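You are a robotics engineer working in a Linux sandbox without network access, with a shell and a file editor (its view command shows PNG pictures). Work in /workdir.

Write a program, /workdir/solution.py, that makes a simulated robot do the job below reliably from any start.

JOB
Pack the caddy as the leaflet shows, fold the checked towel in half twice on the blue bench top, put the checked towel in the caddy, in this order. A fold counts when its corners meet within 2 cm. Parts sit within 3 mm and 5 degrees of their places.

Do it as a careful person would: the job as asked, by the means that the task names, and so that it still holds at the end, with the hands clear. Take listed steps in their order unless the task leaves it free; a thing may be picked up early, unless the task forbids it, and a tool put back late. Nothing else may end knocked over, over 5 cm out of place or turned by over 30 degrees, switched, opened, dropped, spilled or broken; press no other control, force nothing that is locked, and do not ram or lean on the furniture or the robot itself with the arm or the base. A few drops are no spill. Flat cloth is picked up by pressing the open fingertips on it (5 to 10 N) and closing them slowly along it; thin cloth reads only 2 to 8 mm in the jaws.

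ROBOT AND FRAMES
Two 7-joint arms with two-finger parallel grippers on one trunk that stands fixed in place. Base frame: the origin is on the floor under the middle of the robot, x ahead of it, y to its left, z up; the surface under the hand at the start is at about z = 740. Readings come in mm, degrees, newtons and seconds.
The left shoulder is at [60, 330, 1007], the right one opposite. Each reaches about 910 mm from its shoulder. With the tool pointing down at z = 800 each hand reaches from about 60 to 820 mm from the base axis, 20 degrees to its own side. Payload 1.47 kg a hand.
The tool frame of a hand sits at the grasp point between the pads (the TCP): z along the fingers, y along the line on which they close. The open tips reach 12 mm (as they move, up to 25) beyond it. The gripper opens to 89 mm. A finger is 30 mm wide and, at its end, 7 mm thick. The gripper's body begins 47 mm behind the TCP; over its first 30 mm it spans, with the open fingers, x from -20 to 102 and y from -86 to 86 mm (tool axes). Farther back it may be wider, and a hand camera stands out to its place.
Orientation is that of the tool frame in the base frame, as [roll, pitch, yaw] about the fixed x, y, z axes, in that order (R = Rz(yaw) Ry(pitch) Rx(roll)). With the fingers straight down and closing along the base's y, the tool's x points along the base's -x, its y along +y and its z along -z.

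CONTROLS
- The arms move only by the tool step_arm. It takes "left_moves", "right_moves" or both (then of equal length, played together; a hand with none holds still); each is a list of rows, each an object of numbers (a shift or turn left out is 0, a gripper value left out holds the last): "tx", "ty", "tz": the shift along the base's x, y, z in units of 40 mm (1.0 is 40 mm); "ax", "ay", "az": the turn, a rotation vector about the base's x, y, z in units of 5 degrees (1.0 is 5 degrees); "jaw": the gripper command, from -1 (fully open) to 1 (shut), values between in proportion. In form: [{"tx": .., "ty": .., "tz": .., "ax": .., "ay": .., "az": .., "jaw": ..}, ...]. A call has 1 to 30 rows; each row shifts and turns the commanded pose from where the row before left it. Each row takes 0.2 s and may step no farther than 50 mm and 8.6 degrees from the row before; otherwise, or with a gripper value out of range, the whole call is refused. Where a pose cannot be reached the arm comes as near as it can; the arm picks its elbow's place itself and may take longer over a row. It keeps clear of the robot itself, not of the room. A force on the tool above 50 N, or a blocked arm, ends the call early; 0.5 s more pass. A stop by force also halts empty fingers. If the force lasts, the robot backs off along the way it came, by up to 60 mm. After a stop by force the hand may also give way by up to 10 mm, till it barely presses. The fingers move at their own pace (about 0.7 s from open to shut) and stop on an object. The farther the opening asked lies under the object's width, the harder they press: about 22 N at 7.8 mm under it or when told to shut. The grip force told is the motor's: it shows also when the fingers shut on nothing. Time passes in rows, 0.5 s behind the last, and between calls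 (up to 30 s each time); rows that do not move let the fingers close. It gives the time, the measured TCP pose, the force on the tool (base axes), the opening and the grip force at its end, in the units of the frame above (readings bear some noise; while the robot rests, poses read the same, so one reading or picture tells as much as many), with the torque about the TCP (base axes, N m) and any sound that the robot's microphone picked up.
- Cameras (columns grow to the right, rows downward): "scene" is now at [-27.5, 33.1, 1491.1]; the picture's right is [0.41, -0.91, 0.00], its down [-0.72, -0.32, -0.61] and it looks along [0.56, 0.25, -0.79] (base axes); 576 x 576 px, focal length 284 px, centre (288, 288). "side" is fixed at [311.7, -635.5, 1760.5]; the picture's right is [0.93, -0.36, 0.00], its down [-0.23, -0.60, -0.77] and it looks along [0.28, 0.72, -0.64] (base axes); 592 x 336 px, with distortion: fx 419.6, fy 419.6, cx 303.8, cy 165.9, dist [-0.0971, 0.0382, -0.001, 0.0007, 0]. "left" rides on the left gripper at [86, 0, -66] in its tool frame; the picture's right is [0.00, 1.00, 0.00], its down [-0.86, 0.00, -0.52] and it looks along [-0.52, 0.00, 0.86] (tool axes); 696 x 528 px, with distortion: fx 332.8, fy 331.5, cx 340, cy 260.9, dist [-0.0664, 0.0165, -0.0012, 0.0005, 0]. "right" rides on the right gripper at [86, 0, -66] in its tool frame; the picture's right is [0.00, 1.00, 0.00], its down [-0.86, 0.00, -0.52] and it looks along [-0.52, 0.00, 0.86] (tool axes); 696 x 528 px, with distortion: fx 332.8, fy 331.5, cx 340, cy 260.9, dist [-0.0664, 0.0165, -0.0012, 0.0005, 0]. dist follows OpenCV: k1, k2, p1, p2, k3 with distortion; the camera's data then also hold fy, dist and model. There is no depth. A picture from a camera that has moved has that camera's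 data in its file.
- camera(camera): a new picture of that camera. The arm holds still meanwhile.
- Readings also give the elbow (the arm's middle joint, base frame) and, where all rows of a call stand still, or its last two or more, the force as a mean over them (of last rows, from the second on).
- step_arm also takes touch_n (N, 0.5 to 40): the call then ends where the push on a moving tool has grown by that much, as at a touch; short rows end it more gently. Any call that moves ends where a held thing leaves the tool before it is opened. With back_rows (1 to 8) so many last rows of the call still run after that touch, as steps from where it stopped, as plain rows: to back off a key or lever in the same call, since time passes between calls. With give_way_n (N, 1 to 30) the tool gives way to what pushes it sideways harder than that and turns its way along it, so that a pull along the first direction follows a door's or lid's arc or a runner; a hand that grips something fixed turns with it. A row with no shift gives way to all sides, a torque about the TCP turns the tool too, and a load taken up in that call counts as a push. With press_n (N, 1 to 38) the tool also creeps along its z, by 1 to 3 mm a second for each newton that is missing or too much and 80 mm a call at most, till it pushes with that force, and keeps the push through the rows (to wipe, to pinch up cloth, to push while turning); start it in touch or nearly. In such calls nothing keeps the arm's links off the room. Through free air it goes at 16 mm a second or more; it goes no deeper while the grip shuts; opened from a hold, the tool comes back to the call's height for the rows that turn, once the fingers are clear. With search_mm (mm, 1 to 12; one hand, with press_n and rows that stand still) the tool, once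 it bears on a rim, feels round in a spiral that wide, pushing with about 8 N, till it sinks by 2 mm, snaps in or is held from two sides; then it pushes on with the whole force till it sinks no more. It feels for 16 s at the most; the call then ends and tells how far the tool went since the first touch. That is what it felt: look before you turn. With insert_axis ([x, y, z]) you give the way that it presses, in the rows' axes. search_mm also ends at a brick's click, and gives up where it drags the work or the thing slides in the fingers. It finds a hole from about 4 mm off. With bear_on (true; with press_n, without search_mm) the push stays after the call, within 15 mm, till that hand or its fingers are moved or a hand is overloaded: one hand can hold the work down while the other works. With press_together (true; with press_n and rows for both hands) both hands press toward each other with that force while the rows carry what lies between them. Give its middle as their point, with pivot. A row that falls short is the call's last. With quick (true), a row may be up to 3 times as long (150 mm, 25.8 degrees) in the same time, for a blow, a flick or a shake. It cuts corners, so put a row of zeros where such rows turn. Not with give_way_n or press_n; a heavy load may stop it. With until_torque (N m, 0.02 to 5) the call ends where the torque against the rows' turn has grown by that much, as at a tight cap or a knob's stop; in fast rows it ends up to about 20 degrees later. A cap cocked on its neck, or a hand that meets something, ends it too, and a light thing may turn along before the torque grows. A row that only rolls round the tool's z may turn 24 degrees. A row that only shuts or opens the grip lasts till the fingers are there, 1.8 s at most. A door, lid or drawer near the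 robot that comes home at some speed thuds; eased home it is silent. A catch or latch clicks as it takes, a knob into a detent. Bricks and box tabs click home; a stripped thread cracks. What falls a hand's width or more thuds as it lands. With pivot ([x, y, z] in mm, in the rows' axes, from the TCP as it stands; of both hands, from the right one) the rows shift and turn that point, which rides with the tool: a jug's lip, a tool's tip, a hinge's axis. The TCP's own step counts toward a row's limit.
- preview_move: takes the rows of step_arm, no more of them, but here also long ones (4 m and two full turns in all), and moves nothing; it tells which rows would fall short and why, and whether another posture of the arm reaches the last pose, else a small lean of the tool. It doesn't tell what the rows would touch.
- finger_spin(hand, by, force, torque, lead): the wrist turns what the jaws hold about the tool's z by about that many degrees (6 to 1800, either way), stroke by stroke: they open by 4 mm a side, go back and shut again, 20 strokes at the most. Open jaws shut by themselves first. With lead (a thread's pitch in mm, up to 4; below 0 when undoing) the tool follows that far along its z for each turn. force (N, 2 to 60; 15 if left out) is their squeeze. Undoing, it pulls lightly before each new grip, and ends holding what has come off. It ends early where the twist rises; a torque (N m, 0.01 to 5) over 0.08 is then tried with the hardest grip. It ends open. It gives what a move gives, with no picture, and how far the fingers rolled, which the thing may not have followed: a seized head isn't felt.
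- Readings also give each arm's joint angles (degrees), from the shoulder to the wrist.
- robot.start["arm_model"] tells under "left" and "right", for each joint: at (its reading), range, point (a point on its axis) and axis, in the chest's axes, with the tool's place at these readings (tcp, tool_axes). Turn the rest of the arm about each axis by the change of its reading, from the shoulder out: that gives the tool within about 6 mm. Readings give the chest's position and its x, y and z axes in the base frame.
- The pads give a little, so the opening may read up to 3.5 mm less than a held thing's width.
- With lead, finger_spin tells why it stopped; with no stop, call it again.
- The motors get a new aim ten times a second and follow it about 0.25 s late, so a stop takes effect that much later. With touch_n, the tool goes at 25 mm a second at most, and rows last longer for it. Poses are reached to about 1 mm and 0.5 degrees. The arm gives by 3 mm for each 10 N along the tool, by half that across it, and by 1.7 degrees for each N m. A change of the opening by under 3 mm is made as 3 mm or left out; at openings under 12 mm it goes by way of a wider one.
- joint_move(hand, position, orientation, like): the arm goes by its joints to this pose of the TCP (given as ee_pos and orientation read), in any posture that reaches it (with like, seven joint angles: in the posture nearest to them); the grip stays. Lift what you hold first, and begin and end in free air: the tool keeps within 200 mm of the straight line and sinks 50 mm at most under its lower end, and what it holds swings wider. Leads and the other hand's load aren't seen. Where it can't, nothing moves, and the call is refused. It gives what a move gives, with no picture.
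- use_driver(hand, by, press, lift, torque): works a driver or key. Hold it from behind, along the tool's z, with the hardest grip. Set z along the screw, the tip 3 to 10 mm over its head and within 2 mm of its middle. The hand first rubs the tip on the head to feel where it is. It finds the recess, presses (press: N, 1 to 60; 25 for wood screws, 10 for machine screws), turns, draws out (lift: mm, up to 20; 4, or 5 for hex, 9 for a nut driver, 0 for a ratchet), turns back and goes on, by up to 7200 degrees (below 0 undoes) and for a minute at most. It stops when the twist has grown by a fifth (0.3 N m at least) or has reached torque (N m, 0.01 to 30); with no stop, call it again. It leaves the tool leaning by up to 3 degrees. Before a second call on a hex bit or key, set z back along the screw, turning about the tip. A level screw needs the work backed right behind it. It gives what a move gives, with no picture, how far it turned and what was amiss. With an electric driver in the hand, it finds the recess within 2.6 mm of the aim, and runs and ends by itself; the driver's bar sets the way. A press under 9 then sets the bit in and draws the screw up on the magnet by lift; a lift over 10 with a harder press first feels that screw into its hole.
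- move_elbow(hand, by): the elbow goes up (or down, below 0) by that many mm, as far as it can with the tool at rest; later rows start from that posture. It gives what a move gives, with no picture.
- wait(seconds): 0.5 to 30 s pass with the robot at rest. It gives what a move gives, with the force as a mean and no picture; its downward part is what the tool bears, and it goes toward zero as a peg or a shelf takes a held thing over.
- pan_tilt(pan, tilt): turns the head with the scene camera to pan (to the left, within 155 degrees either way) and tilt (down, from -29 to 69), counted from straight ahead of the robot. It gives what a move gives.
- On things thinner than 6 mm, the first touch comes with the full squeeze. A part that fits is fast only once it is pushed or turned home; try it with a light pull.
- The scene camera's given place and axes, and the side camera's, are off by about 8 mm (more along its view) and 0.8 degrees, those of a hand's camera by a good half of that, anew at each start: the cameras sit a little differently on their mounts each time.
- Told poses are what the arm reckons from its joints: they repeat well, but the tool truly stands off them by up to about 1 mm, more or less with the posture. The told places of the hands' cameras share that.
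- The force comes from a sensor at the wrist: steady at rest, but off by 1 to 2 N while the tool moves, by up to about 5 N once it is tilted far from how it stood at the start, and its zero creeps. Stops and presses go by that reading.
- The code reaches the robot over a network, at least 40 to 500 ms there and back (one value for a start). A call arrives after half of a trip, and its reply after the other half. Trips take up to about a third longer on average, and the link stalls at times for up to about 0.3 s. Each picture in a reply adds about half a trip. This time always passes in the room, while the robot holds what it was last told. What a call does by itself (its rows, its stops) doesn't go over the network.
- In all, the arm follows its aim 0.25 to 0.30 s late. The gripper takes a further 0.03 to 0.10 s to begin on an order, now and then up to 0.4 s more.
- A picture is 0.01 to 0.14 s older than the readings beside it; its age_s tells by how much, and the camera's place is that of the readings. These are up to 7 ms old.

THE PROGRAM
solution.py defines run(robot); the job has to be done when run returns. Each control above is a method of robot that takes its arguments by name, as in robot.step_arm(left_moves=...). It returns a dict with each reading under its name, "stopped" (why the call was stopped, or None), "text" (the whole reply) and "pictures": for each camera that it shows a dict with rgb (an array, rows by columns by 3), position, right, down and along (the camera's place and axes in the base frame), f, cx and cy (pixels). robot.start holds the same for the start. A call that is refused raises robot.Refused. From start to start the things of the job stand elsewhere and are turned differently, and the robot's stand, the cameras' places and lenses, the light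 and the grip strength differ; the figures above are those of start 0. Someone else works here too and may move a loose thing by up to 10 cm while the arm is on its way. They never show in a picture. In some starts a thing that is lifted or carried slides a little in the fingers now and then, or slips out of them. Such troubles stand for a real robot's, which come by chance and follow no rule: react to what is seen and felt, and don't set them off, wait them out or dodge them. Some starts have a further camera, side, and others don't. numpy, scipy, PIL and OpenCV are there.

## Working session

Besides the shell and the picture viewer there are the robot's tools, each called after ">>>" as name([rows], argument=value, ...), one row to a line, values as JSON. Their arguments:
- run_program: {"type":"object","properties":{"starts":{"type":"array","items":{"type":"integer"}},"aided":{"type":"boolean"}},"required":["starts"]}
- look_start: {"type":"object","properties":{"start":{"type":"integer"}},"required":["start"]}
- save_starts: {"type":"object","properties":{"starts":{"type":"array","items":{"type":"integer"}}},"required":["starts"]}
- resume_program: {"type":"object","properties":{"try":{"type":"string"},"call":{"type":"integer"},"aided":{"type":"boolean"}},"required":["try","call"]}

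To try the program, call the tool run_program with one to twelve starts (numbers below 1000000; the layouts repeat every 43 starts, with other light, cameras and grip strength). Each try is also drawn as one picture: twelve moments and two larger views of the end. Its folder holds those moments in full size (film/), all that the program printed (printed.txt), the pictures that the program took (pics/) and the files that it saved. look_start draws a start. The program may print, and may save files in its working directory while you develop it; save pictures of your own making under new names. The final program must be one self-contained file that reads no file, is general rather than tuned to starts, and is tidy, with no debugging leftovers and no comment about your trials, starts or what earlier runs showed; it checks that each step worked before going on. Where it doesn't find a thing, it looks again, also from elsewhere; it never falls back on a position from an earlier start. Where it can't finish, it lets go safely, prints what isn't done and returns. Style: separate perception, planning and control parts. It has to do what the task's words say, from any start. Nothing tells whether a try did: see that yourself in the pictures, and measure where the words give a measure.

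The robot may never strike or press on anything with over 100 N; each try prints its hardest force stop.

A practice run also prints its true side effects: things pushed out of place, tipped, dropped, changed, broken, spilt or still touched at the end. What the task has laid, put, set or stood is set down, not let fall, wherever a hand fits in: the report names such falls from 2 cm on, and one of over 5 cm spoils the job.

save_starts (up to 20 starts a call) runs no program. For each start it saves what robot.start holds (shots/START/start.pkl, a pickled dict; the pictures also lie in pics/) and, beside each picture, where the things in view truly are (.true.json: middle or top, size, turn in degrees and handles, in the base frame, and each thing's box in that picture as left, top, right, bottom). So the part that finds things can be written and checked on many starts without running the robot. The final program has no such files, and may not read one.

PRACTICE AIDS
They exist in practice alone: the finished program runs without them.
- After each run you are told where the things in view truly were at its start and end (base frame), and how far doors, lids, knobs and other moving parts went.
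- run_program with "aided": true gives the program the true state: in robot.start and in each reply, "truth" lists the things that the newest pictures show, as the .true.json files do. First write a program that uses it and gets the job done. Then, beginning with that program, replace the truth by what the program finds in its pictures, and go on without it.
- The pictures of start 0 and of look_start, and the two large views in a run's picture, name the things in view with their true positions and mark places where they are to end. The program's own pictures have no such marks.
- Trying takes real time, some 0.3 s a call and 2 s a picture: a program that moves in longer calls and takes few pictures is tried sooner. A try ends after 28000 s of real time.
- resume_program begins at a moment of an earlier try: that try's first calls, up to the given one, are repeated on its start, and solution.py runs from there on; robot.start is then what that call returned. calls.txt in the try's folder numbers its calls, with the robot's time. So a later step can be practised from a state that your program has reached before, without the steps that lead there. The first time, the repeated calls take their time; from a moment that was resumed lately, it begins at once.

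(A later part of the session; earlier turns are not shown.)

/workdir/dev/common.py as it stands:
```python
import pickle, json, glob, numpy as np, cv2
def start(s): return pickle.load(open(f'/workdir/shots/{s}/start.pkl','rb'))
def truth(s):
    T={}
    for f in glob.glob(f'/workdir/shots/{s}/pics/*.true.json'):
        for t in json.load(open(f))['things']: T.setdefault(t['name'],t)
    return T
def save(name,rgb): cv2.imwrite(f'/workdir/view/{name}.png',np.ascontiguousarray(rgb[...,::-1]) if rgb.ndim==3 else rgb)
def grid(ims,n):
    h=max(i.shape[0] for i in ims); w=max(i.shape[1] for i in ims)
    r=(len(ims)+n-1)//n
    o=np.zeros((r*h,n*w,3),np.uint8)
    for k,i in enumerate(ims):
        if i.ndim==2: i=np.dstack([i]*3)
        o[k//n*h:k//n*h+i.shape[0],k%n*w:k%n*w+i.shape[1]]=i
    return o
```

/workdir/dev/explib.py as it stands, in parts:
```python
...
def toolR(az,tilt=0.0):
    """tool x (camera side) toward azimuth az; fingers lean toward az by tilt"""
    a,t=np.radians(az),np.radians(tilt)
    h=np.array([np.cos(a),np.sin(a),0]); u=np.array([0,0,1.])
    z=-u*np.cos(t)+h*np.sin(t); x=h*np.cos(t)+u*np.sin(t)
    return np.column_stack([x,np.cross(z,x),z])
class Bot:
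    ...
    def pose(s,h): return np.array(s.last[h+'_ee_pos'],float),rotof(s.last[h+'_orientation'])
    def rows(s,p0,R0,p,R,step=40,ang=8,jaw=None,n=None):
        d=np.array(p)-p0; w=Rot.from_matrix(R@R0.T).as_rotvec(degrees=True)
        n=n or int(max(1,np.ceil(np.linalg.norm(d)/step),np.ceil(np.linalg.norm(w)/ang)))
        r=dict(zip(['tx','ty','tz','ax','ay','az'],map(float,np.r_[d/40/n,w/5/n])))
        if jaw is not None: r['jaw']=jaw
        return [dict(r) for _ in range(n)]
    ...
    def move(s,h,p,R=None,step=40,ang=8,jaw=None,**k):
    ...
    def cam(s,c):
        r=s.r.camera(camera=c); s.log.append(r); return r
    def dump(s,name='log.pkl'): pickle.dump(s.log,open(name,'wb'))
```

>>> run_program(starts=[0], aided=true)

```text
start 0: the program ran to its end; ended at 24 s after 23 calls; force stops 0; side effects: none; picture: runs/004_start0/film.png
truly, at the start (base frame, mm): wooden caddy middle [438.0, 597.0, 861.0], turned -180.0 degrees; oil bottle middle [617.0, 10.0, 890.0], turned -10.0 degrees; tape roll middle [710.0, 315.0, 844.0], turned -61.0 degrees; round capacitor middle [709.0, 208.0, 869.0], turned -133.0 degrees; pocket torch middle [694.0, 541.0, 890.0], turned -88.0 degrees; grease tin middle [648.0, 406.0, 858.0], turned 0.0 degrees; solder tube middle [659.0, -53.0, 872.0], turned 126.0 degrees; copper wire reel middle [522.0, 12.0, 860.0], turned -94.0 degrees; fuse tube middle [788.0, 86.0, 862.0], turned 18.0 degrees; checked towel middle [461.0, 245.0, 836.0], its own corners [[321.0, 66.0, 836.0], [600.0, 68.0, 836.0], [594.0, 422.0, 836.0], [324.0, 423.0, 836.0]], 99% lying open; blue bench top top [685.0, 445.0, 835.0], turned -90.0 degrees; caddy top [438.0, 655.0, 843.0], turned -180.0 degrees
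truly, at the end (base frame, mm): wooden caddy middle [438.0, 597.0, 861.0], turned -180.0 degrees; oil bottle middle [617.0, 10.0, 890.0], turned -10.0 degrees; tape roll middle [710.0, 315.0, 844.0], turned -61.0 degrees; round capacitor middle [709.0, 208.0, 869.0], turned -133.0 degrees; pocket torch middle [694.0, 541.0, 890.0], turned -88.0 degrees; grease tin middle [648.0, 406.0, 858.0], turned 0.0 degrees; solder tube middle [659.0, -53.0, 872.0], turned 126.0 degrees; copper wire reel middle [522.0, 12.0, 860.0], turned -94.0 degrees; fuse tube middle [788.0, 86.0, 862.0], turned 18.0 degrees; checked towel middle [461.0, 245.0, 836.0], its own corners [[321.0, 66.0, 836.0], [600.0, 68.0, 836.0], [594.0, 422.0, 836.0], [324.0, 423.0, 836.0]], 99% lying open; caddy top [438.0, 655.0, 843.0], turned -180.0 degrees; run capacitor middle [580.0, -228.0, 749.0], turned -82.0 degrees; speed switch middle [660.0, -233.0, 750.0], turned -96.0 degrees; terminal block middle [740.0, -225.0, 749.0], turned -78.0 degrees
.0, 0.0, -0.1] w 88.8 []
move left [ 640  330 1050] err [ 0.   0.7 -0.2] 0.1 t 21.5 q [-23.6, -1.0, 23.4, 116.1, 0.6, 34.9, -0.5] F [-0.1, -0.2, 0.3] w 88.8 []
move left [ 640   60 1050] err [ 0.2 -0.9  0.2] 0.1 t 23.7 q [-8.8, 13.2, 37.8, 101.4, -17.6, 39.2, 16.9] F [0.1, 0.1, 0.1] w 88.8 []
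{'stopped': None, 'text': 'every row is in reach', 'every row is in reach': '', 'truth': [{'name': 'wooden caddy', 'centre': [438.0, 597.0, 861.0], 'size': [256.0, 316.0, 52.0], 'yaw': -180.0, 'tilt': 0, 'foot_top_z': [835.0, 887.0]}, {'name': 'oil bottle', 'centre': [617.0, 10.0, 890.0], 'size': [34.0, 34.0, 110.0], 'yaw': -10.0, 'tilt': 0, 'foot_top_z': [835.0, 945.0]}, {'name': 'tape roll', 'centre': [710.0, 315.0, 844.0], 'size': [54.0, 54.0, 19.0], 'yaw': -61.0, 'tilt': 0, 'foot_top_z': [835.0, 854.0]}, {'name': 'round capacitor', 'centre': [709.0, 208.0, 869.0], 'size': [28.0, 28.0, 69.0], 'yaw': -133.0, 'tilt': 0, 'foot_top_z': [835.0, 904.0]}, {'name': 'pocket torch', 'centre': [694.0, 541.0, 890.0], 'size': [40.0, 40.0, 110.0], 'yaw': -88.0, 'tilt': 0, 'foot_top_z': [835.0, 945.0]}, {'name': 'grease tin', 'centre': [648.0, 406.0, 858.0], 'size': [48.0, 48.0, 47.0], 'yaw': 0.0, 'tilt': 0, 'foot_top_z': [835.0, 882.0]}, {'name': 'solder tube', 'centre': [659.0, -53.0, 872.0], 'size': [23.0, 23.0, 75.0], 'yaw': 126.0, 'tilt': 0, 'foot_top_z': [835.0, 910.0]}, {'name': 'copper wire reel', 'centre': [522.0, 12.0, 860.0], 'size': [44.0, 44.0, 50.0], 'yaw': -94.0, 'tilt': 0, 'foot_top_z': [835.0, 885.0]}, {'name': 'fuse tube', 'centre': [788.0, 86.0, 862.0], 'size': [27.0, 27.0, 54.0], 'yaw': 18.0, 'tilt': 0, 'foot_top_z': [835.0, 889.0]}, {'name': 'checked towel', 'centre': [461.0, 245.0, 836.0], 'corners': [[324.0, 423.0, 836.0], [321.0, 66.0, 836.0], [600.0, 68.0, 836.0], [594.0, 422.0, 836.0]], 'top_z': 846.0, 'own_corners': [[321.0, 66.0, 836.0], [600.0, 68.0, 836.0], [594.0, 422.0, 836.0], [324.0, 423.0, 836.0]], 'lies_open': 0.99}, {'name': 'caddy', 'top': [438.0, 655.0, 843.0], 'size': [238.0, 182.0], 'yaw': -180.0}, {'name': 'run capacitor', 'centre': [580.0,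 -228.0, 749.0], 'size': [45.0, 20.0, 18.0], 'yaw': -82.0, 'tilt': 0, 'foot_top_z': [740.0, 758.0]}, {'name': 'speed switch', 'centre': [660.0, -233.0, 750.0], 'size': [34.0, 30.0, 21.0], 'yaw': -96.0, 'tilt': 0, 'foot_top_z': [740.0, 761.0]}, {'name': 'terminal block', 'centre': [740.0, -225.0, 749.0], 'size': [20.0, 36.0, 19.0], 'yaw': -78.0, 'tilt': 0, 'foot_top_z': [740.0, 759.0]}], 'pictures': {}}
```

```bash
cd /workdir; ls runs; ls -R runs/004_start0 | head -60; cut -c1-900 runs/004_start0/printed.txt | head -80; cat runs/004_start0/calls.txt | cut -c1-200
```

```text
004_start0
runs/004_start0:
calls.txt
film
film.png
log.pkl
pics
printed.txt
solution.py

runs/004_start0/film:
00_0s.png
01_6s.png
02_6s.png
03_12s.png
04_12s.png
05_18s.png
06_18s.png
07_24s.png
08_24s.png
09_24s.png
10_24s.png
11_24s.png

runs/004_start0/pics:
000_left.json
000_left.png
000_right.json
000_right.png
000_scene.json
000_scene.png
000_side.json
000_side.png
003_left.json
003_left.png
005_left.json
005_left.png
008_left.json
008_left.png
010_left.json
010_left.png
015_left.json
015_left.png
017_left.json
017_left.png
020_left.json
020_left.png
022_left.json
022_left.png
025_left.json
025_left.png
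027_scene.json
027_scene.png
['Refused', 'start']
move left [ 420.3  472.  1120. ] err [-0.5  0.8  0. ] 0.0 t 0.8 q [-73.5, -23.7, 39.9, 108.5, 14.9, 90.0, 144.1] F [-0.3, 0.2, -0.4] w 88.8 []
t: 0.8
left_ee_pos: [419.8, 472.8, 1120.0]
left_orientation: [-180.0, 0.0, 180.0]
left_contact_force: [-0.3, 0.2, -0.4]
left_wrist_torque: [-0.01, -0.02, 0.01]
left_grip_width: 88.8
left_gripper_force: 0.0
left_joint angles: [-73.5, -23.7, 39.9, 108.5, 14.9, 90.0, 144.1]
left_elbow: [69.0, 242.9, 1290.9]
right_ee_pos: [344.7, -402.3, 1165.2]
right_orientation: [180.0, 0.1, 180.0]
right_contact_force: [0.1, 0.3, 0.2]
right_wrist_torque: [-0.04, 0.01, 0.0]
right_grip_width: 88.8
right_gripper_force: 0.1
right_joint angles: [66.3, -53.8, -37.1, 110.0, -32.1, 113.6, -152.1]
right_elbow: [3.9, -535.8, 1214.0]
left joints allow a turn about the tool's z of: [330.0, -80.0]
chest position: [-0.1, -0.2, 1006.8]
chest axes: [[1.0, 0.0, 0.0], [0.0, 1.0, -0.0002], [0.0, 0.0002, 1.0]]
head pan, tilt: [23.9, 52.1]
dict_keys(['stopped', 'text', 't', 'left_ee_pos', 'left_orientation', 'left_contact_force', 'left_wrist_torque', 'left_grip_width', 'left_gripper_force', 'left_joint angles', 'left_elbow', 'right_ee_pos', 'right_orientation', 'right_contact_force', 'right_wrist_torque', 'right_grip_width', 'right_gripper_force', 'right_joint angles', 'right_elbow', "left joints allow a turn about the tool's z of", 'chest position', 'chest axes', 'head pan, tilt', 'truth', 'pictures'])
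move left [ 400  560 1120] err [ 0.1 -1.3  0.5] 0.4 t 2.5 q [-67.1, -34.9, 15.6, 132.0, 40.6, 64.0, 114.7] F [-0.1, -0.3, 0.3] w 88.8 []
taken
dict_keys(['stopped', 'text', 'taken', 'truth', 'pictures'])
move left [ 560  600 1090] err [ 0.7  0.7 -0.5] 0.4 t 4.5 q [-67.1, 3.5, 35.7, 100.2, 11.1, 58.7, 144.4] F [0.0, 0.0, -0.1] w 88.8 []
move left [ 620  560 1050] err [ 0.  -0.5  0.5] 0.2 t 6.0 q [-62.5, 12.1, 41.2, 98.9, 1.0, 51.6, 156.1] F [-0.5, -0.4, 0.2] w 88.8 []
move left [ 620  660 1050] err [ 0.1  0.  -0.4] 0.4 t 7.4 q [-62.2, 23.2, 35.4, 84.5, -2.6, 57.1, 149.6] F [0.3, -0.4, 0.1] w 88.8 []
move left [ 450  500 1120] err [-0.5  0.  -0.3] 0.3 t 9.6 q [-67.7, -12.8, 38.2, 102.2, 7.8, 87.7, 149.7] F [0.0, 0.4, 0.3] w 88.8 []
move left [ 450  500 1120] err [1.1 0.  0. ] 0.0 t 12.1 q [-57.8, -10.9, 30.2, 101.8, 5.5, 87.7, 81.7] F [0.0, 0.0, -0.3] w 88.8 []
move left [ 450  500 1100] err [-0.3 -0.7  0.3] 0.4 t 14.9 q [-37.8, -34.1, 13.0, 136.8, 6.4, 46.3, 1.8] F [0.0, 0.1, 0.0] w 88.8 []
move left [ 438.  507. 1000.] err [0.  0.5 0.3] 0.2 t 16.3 q [-38.0, -31.6, 13.8, 151.5, 8.4, 29.6, -0.4] F [-0.3, -0.1, 0.0] w 88.8 []
move left [ 438.  597. 1100.] err [-0.1  0.3 -0.9] 0.4 t 18.0 q [-40.0, -25.0, 2.9, 130.8, 7.2, 44.7, -10.8] F [0.0, 0.0, -0.1] w 88.8 []
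move left [ 640  330 1050] err [ 0.   0.7 -0.2] 0.1 t 21.5 q [-23.6, -1.0, 23.4, 116.1, 0.6, 34.9, -0.5] F [-0.1, -0.2, 0.3] w 88.8 []
move left [ 640   60 1050] err [ 0.2 -0.9  0.2] 0.1 t 23.7 q [-8.8, 13.2, 37.8, 101.4, -17.6, 39.2, 16.9] F [0.1, 0.1, 0.1] w 88.8 []
{'stopped': None, 'text': 'every row is in reach', 'every row is in reach': '', 'truth': [{'name': 'wooden caddy', 'centre': [438.0, 597.0, 861.0], 'size': [256.0, 316.0, 52.0], 'yaw': -180.0, 'tilt': 0, 'foot_top_z': [835.0, 887.0]}, {'name': 'oil bottle', 'centre': [617.0, 10.0, 890.0], 'size': [34.0, 34.0, 110.0], 'yaw': -10.0, 'tilt': 0, 'foot_top_z': [835.0, 945.0]}, {'name': 'tape roll', 'centre': [710.0, 315.0, 844.0], 'size': [54.0, 54.0, 19.0], 'yaw': -61.0, 'tilt': 0, 'foot_top_z': [835.0, 854.0]}, {'name': 'round capacitor', 'centre': [709.0, 208.0, 869.0], 'size': [28.0, 28.0, 69.0], 'yaw': -133.0, 'tilt': 0, 'foot_top_z': [835.0, 904.0]}, {'name': 'pocket torch', 'centre': [694.0, 541.0, 890.0], 'size': [40.0, 40.0, 110.0], 'yaw': -88.0, 'tilt': 0, 'foot_top_z': [835.0, 945.0]}, {'name': 'grease tin', 'centre': [648.0, 406.0, 858.0], 'size': [48.0, 48.0, 47.0], 'yaw': 0.0, '
1 0.8 s step_arm
2 2.5 s step_arm
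3 2.6 s camera
4 4.5 s step_arm
5 4.6 s camera
6 6.0 s step_arm
7 6.1 s camera
8 7.4 s step_arm
9 7.5 s camera
10 9.6 s step_arm
11 12.1 s step_arm
12 14.9 s step_arm
13 15.0 s camera
14 16.3 s step_arm
15 16.5 s camera
16 18.0 s step_arm
17 18.1 s camera
18 21.5 s step_arm
19 21.6 s camera
20 23.7 s step_arm
21 23.8 s camera
22 24.0 s preview_move
23 24.1 s camera
```

View /workdir/runs/004_start0/film.png

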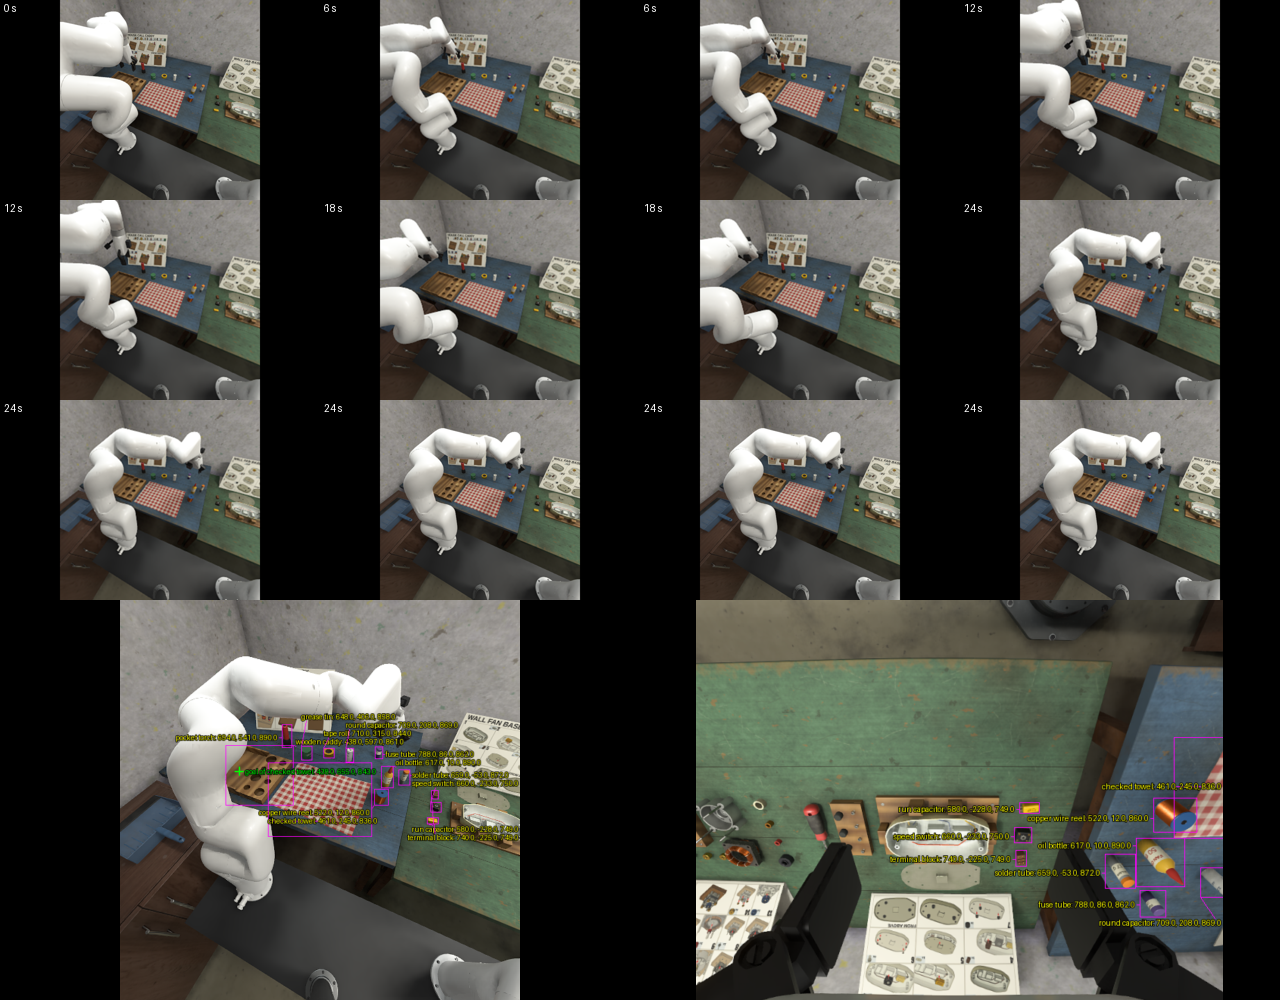

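```bash
cd /workdir/dev; python3 - <<'E'
from common import *
def rd(n): return cv2.imread(f'/workdir/runs/004_start0/pics/{n}.png')[...,::-1]
save('a',grid([cv2.resize(rd(n)[::-1,::-1],None,fx=1.4,fy=1.4,interpolation=cv2.INTER_CUBIC) for n in ['003_left','005_left','008_left','010_left']],2))
save('b',grid([rd(n) for n in ['015_left','017_left','020_left','022_left','025_left','027_scene']],3))
E
```

```text
(no output)
```

View /workdir/view/a.png

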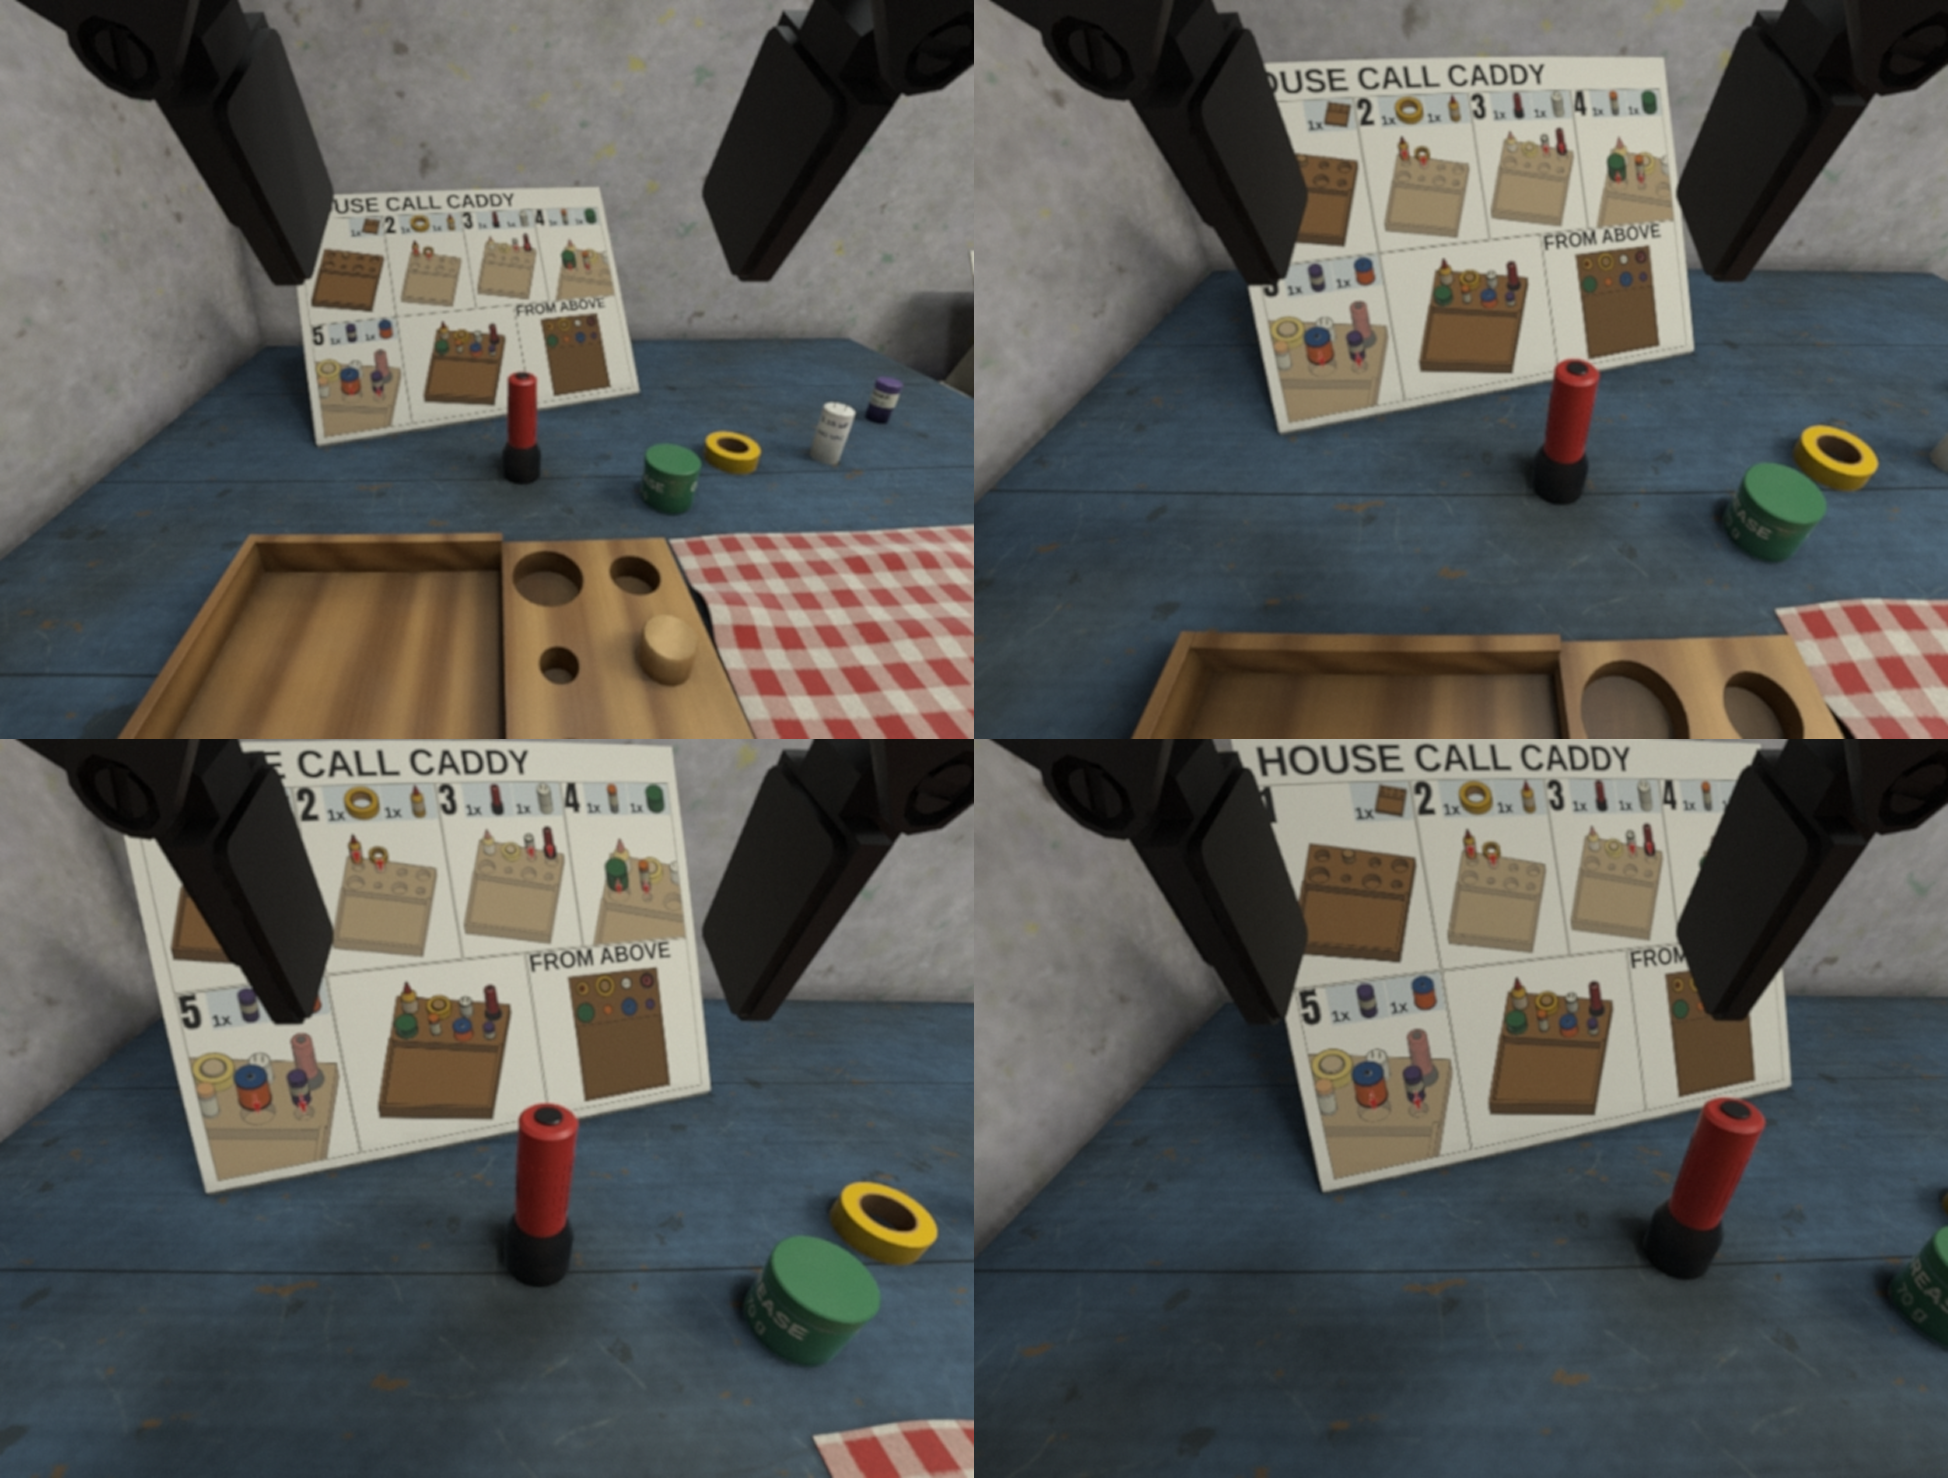

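View /workdir/view/b.png

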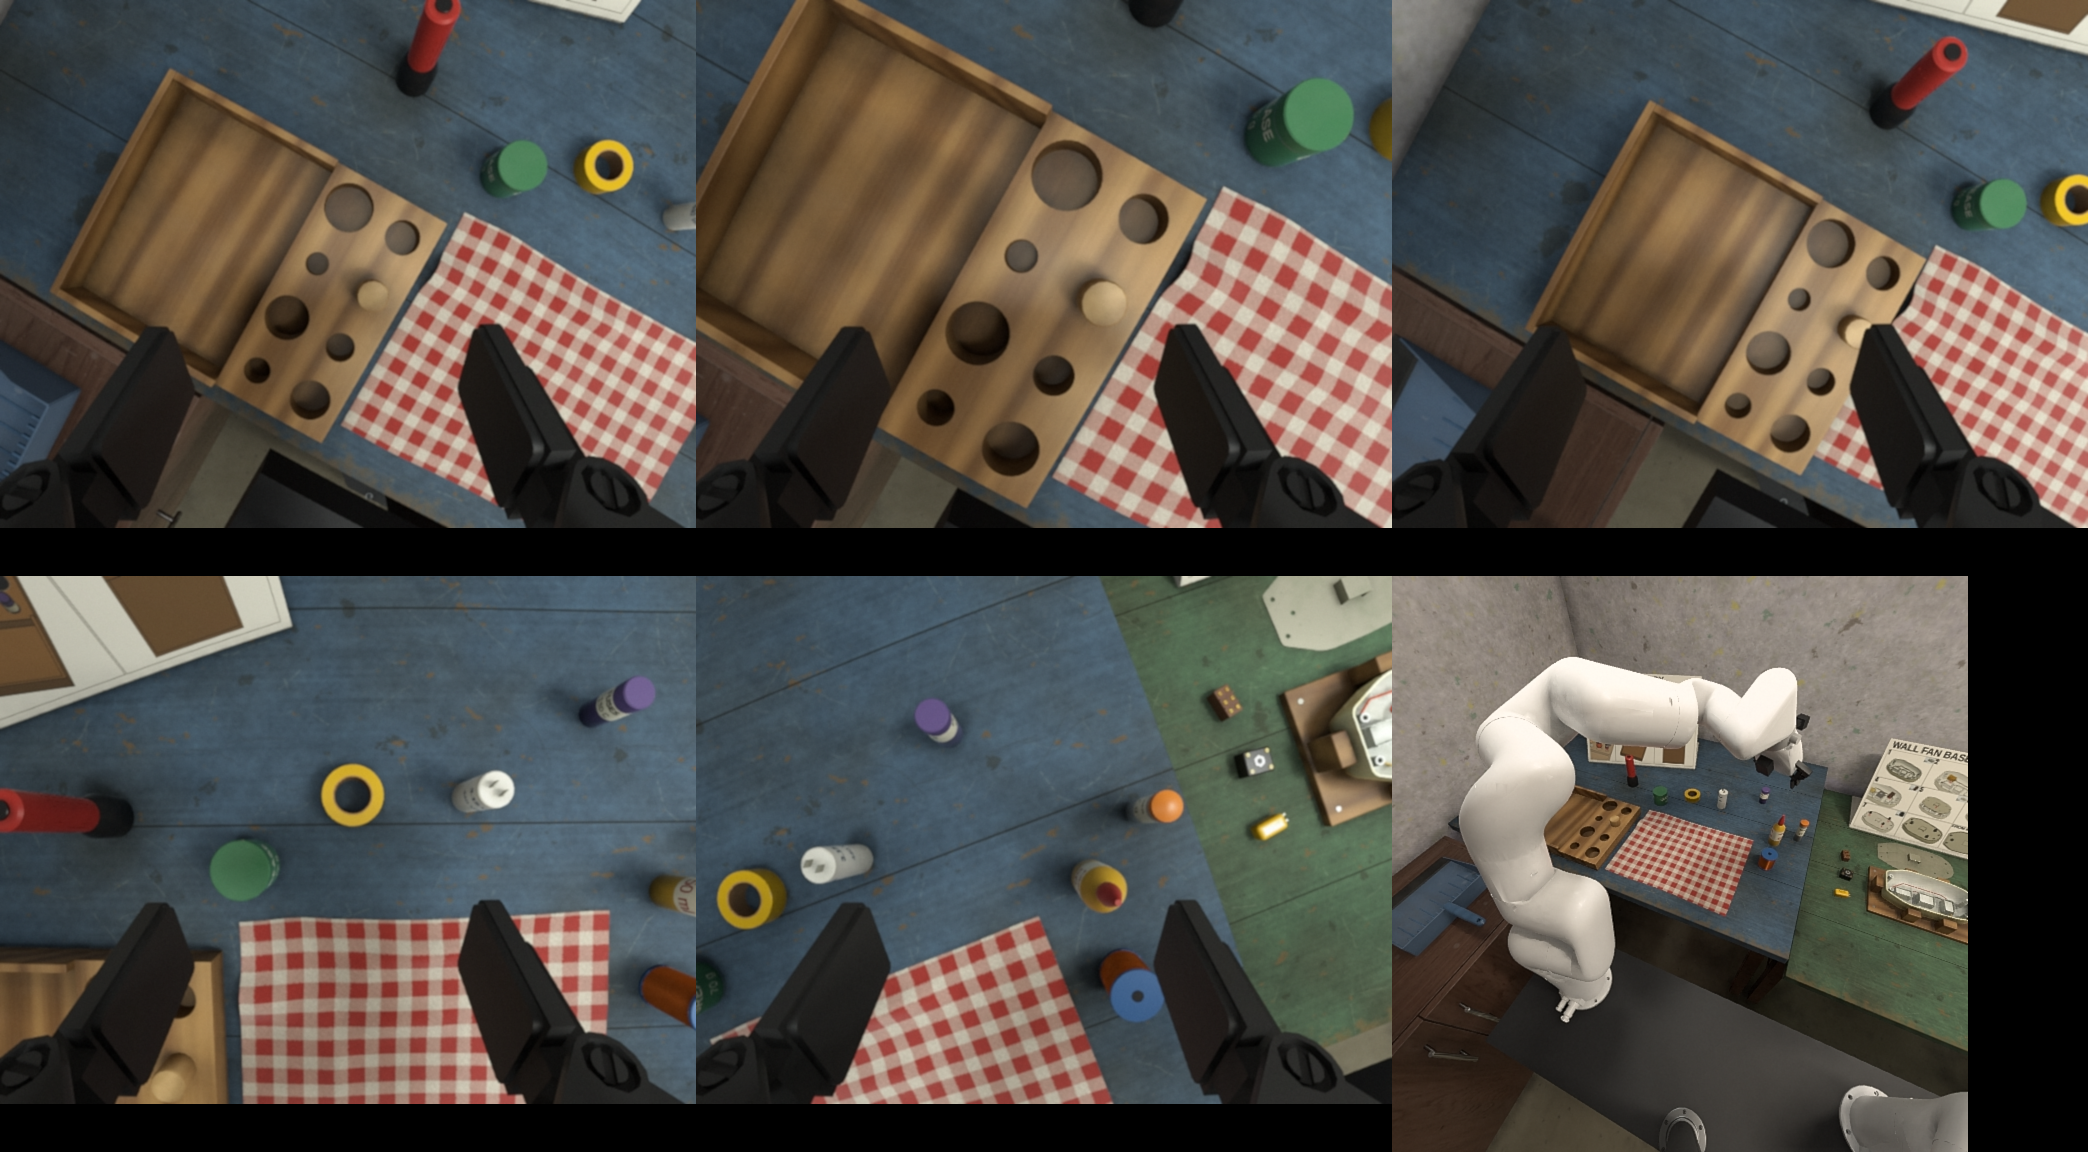

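```bash
cd /workdir/dev; cat >> common.py <<'E'
def project(pic,P):
    P=np.asarray(P,float); d=P-np.asarray(pic['position'])
    z=d@np.asarray(pic['along']); x=d@np.asarray(pic['right'])/z; y=d@np.asarray(pic['down'])/z
    if 'dist' in pic:
        k1,k2,p1,p2,k3=pic['dist']; r=x*x+y*y; g=1+k1*r+k2*r*r+k3*r**3
        x,y=x*g+2*p1*x*y+p2*(r+2*x*x),y*g+p1*(r+2*y*y)+2*p2*x*y
    u=pic['cx']+pic['f']*x; v=pic['cy']+pic.get('fy',pic['f'])*y
    u=np.where(z>0,u,-1e4)
    return np.stack([u,v],-1)
def rect(pic,c,yaw,z,hw,hh,s=1.0):
    a=np.radians(yaw); ex=np.array([np.cos(a),np.sin(a)]); ey=np.array([-np.sin(a),np.cos(a)])
    X,Y=np.meshgrid(np.arange(-hw*s,hw*s)/s,-np.arange(-hh*s,hh*s)/s)
    P=np.dstack([c[0]+X*ex[0]+Y*ey[0],c[1]+X*ex[1]+Y*ey[1],np.full(X.shape,float(z))])
    uv=project(pic,P).astype(np.float32)
    return cv2.remap(pic['rgb'],uv[...,0],uv[...,1],cv2.INTER_CUBIC)
def loadpic(run,n):
    p=json.load(open(f'/workdir/runs/{run}/pics/{n}.json')); p['rgb']=cv2.imread(f'/workdir/runs/{run}/pics/{n}.png')[...,::-1].copy(); return p
E
python3 - <<'E'
from common import *
ims=[]
for s in range(48):
    c=truth(s)['wooden caddy']
    ims.append(rect(start(s)['pictures']['left'],c['centre'],c['yaw'],868,150,180,0.7))
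save('a',grid(ims,8))
ims=[rect(loadpic('004_start0',n),[438,597],180,867,140,170,2.4) for n in ['000_left','015_left','017_left']]
save('b',grid(ims,3))
E
```

```text
(no output)
```

View /workdir/view/a.png

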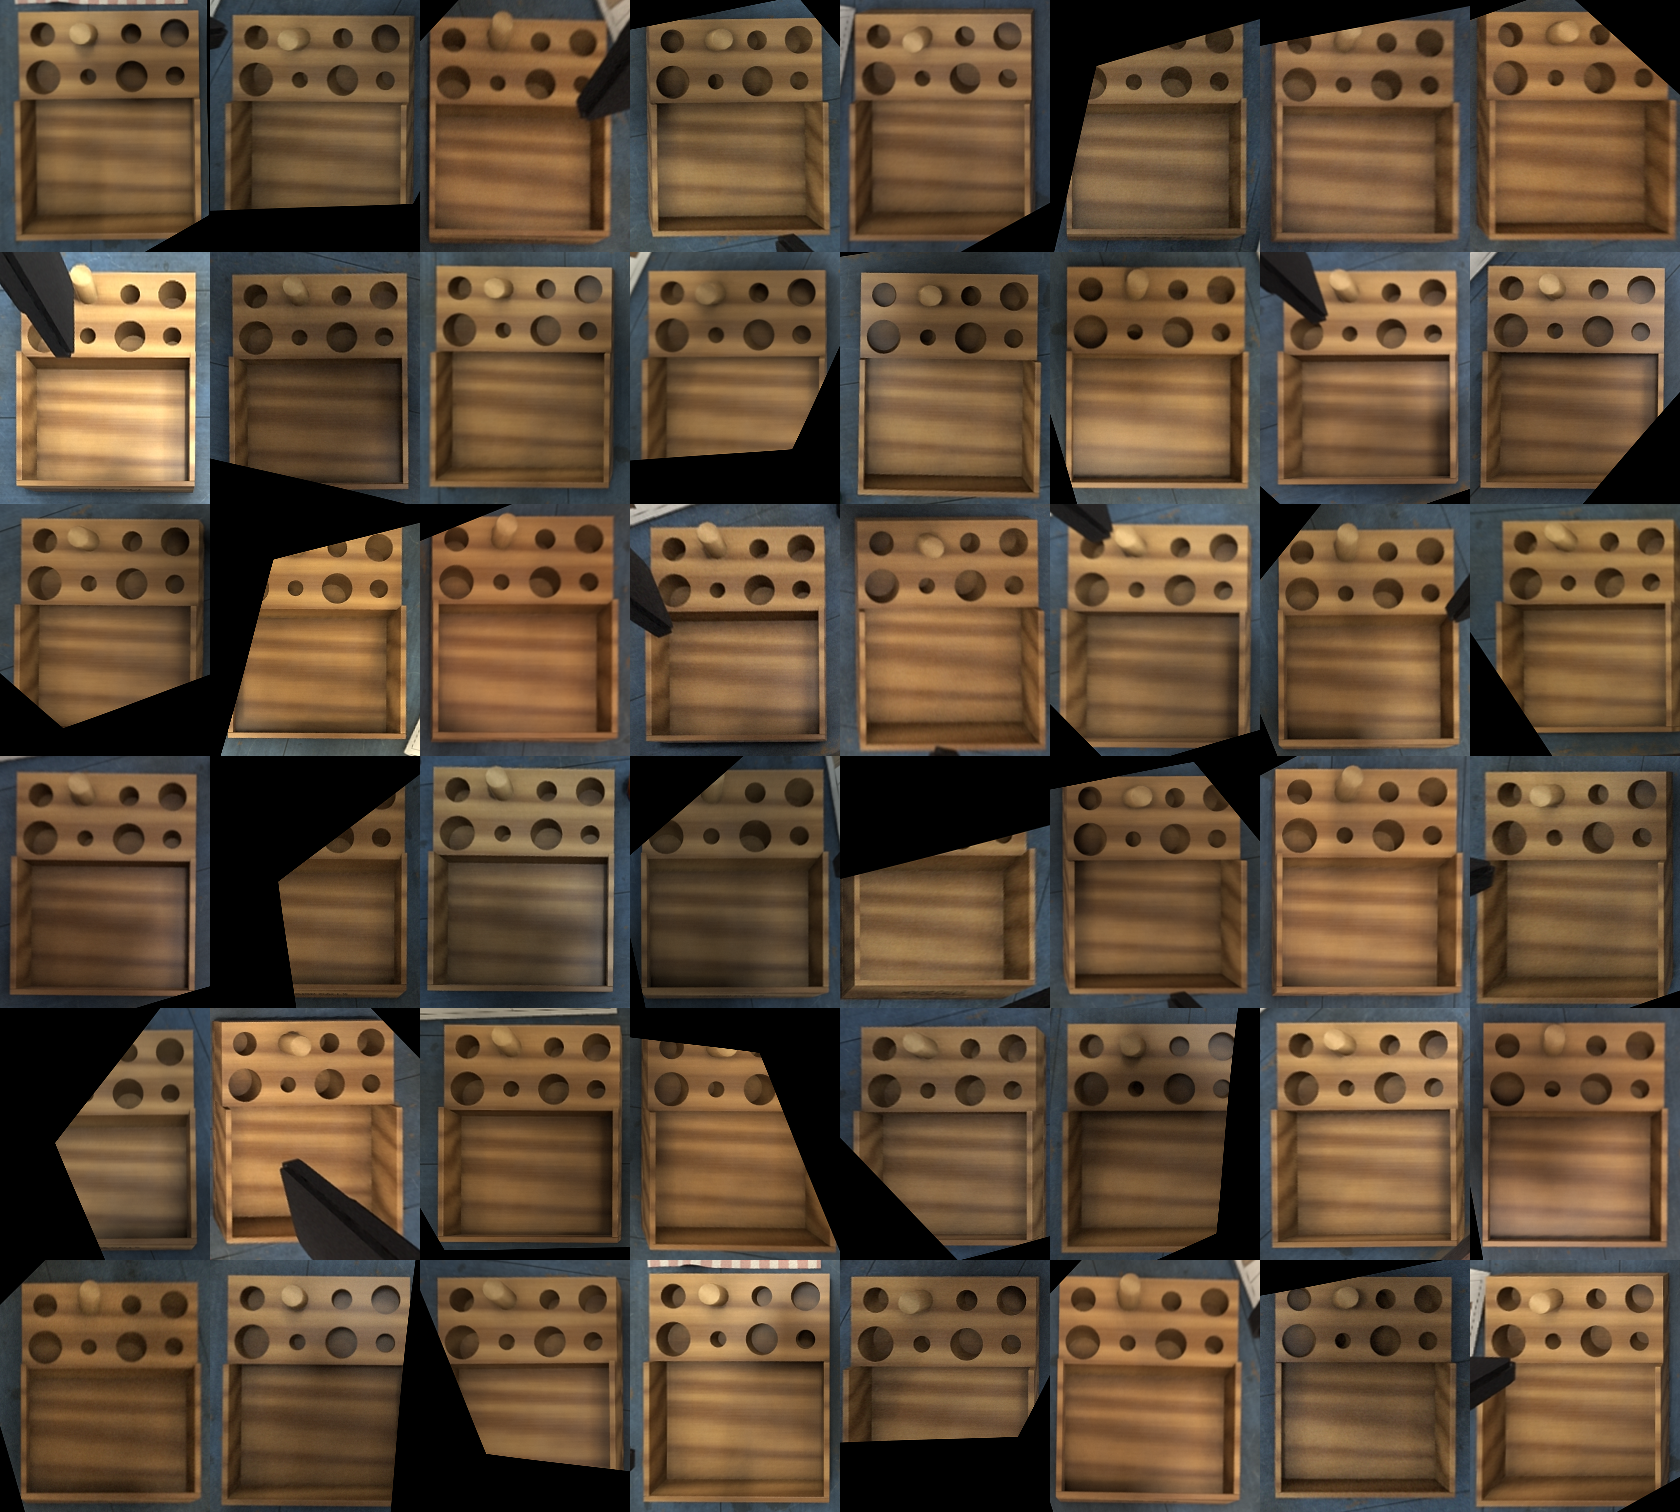

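View /workdir/view/b.png

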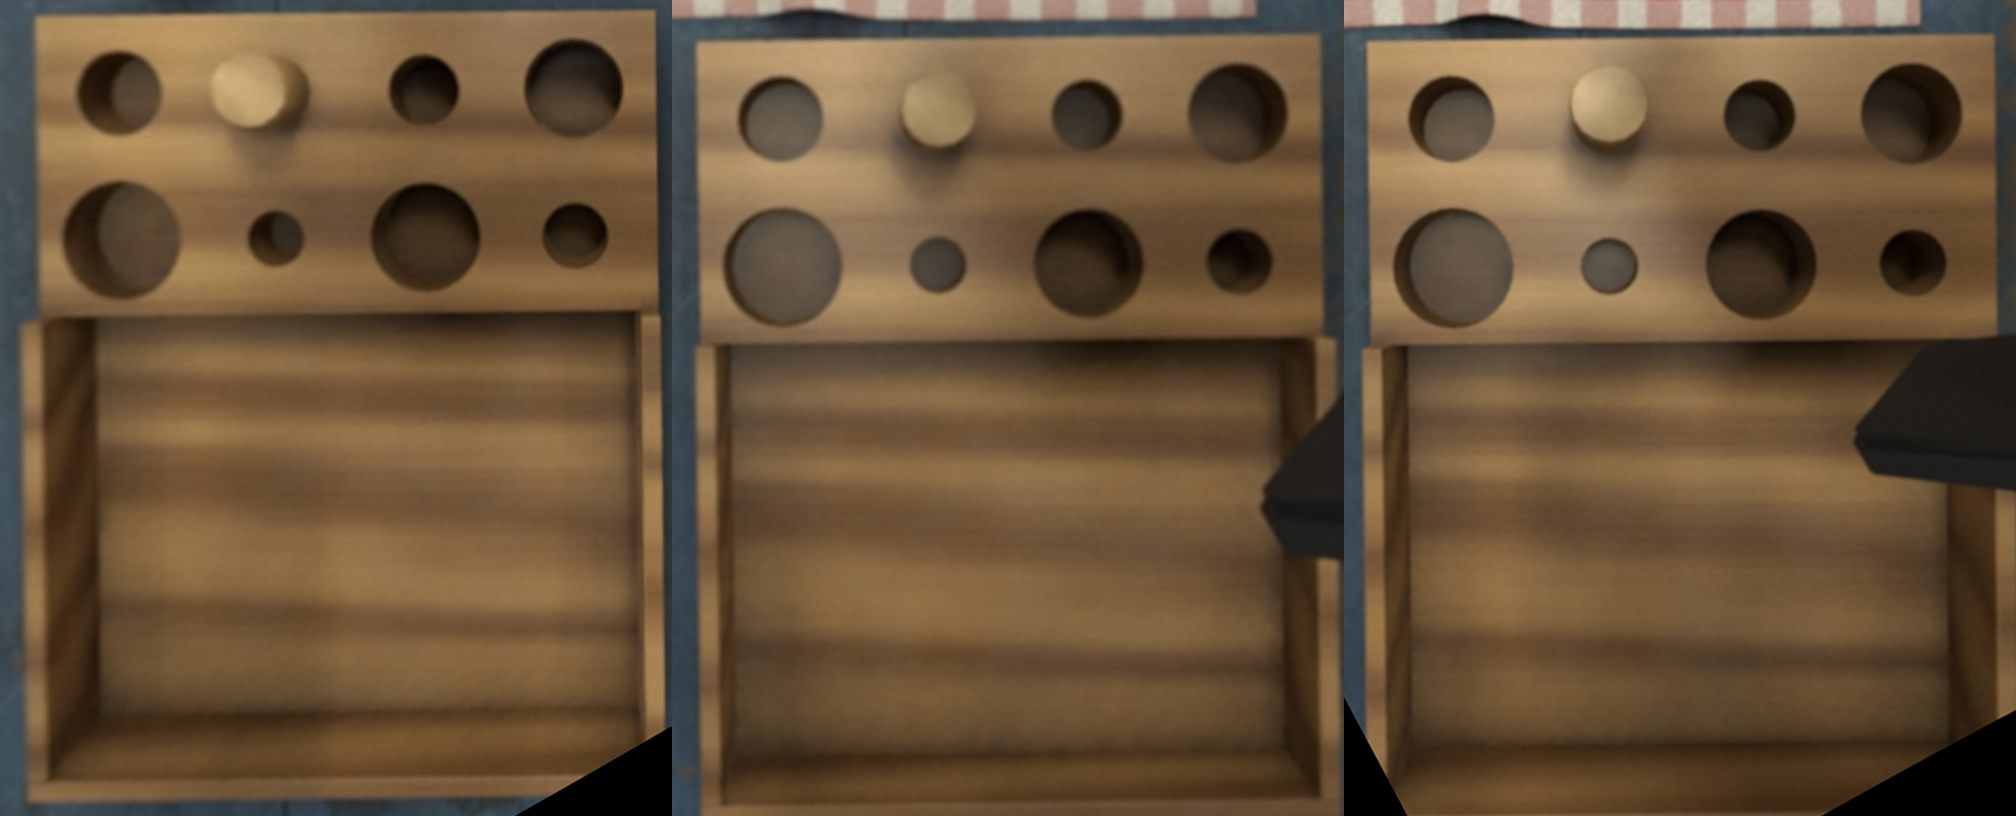

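```bash
cd /workdir; cat dev/explib.py > solution.py; cat >> solution.py <<'E'
def run(robot):
    b=Bot(robot)
    T={t['name']:t for t in robot.start['truth']}
    def pv(h,wp):
        p0,R0=b.pose(h); rows=[]
        for p,R in wp:
            rows+=b.rows(p0,R0,p,R,n=1); p0,R0=np.array(p,float),R
        r=robot.preview_move(**{h+'_moves':rows}); print('PV',[list(p) for p,_ in wp],repr(r['text']),[k for k in r if k not in('truth','pictures','text','stopped')])
    b.move('left',[450,400,1120],toolR(100,0))
    b.move('left',[450,400,1100],toolR(10,0))
    for az in (0,90,-90):
      for p in ([180,330,860],[180,440,860],[220,330,860],[260,330,860],[200,100,860],[200,-30,860]):
        pv('left',[([p[0],p[1],1000],toolR(az,0)),(p,toolR(az,0))])
    for t in (0,20,35,50,60):
        pv('left',[([816,-104,1000],toolR(-30,t)),([816,-104,885],toolR(-30,t))])
    # caddy calibration views
    for p,az,t in [([438,500,1000],20,0),([470,500,960],100,0),([438,500,980],-80,10),([400,500,980],30,45),([438,470,990],60,30),([460,500,950],-20,20)]:
        b.move('left',p,toolR(az,t)); b.cam('left')
    # side views of the parts
    b.move('left',[560,300,1050],toolR(-60,0))
    b.move('left',[560,300,1050],toolR(-130,0))
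    for p,az in [([610,500,965],-160),([580,370,930],-150),([630,260,915],-165)]:
        b.move('left',[p[0],p[1],1000],toolR(az,-30))
        b.move('left',p,toolR(az,-30)); b.cam('left')
    b.move('left',[560,250,1050],toolR(-100,0))
    b.move('left',[560,250,1050],toolR(0,0))
    b.move('left',[560,200,1050],toolR(90,0))
    for p,az in [([690,125,925],150),([600,95,930],100),([520,95,915],100),([700,30,930],70)]:
        b.move('left',[p[0],p[1],1000],toolR(az,-30))
        b.move('left',p,toolR(az,-30)); b.cam('left')
        b.move('left',[p[0],p[1],1000],toolR(az,-30))
    b.move('left',[520,150,1150],toolR(0,0))
    b.move('right',[500,-300,1180],toolR(-90,-20))
    b.move('right',[520,-30,1230],toolR(-90,-58))
    for az,jaw in [(0,-1),(90,-1),(90,0),(90,.6),(180-45,0),(-90+45,0)]:
        b.move('left',[520,150,1150],toolR(az/2+20,0),jaw=jaw)
        b.move('left',[520,150,1150],toolR(az,0),jaw=jaw); b.cam('right')
    b.dump()
E
```

```text
(no output)
```

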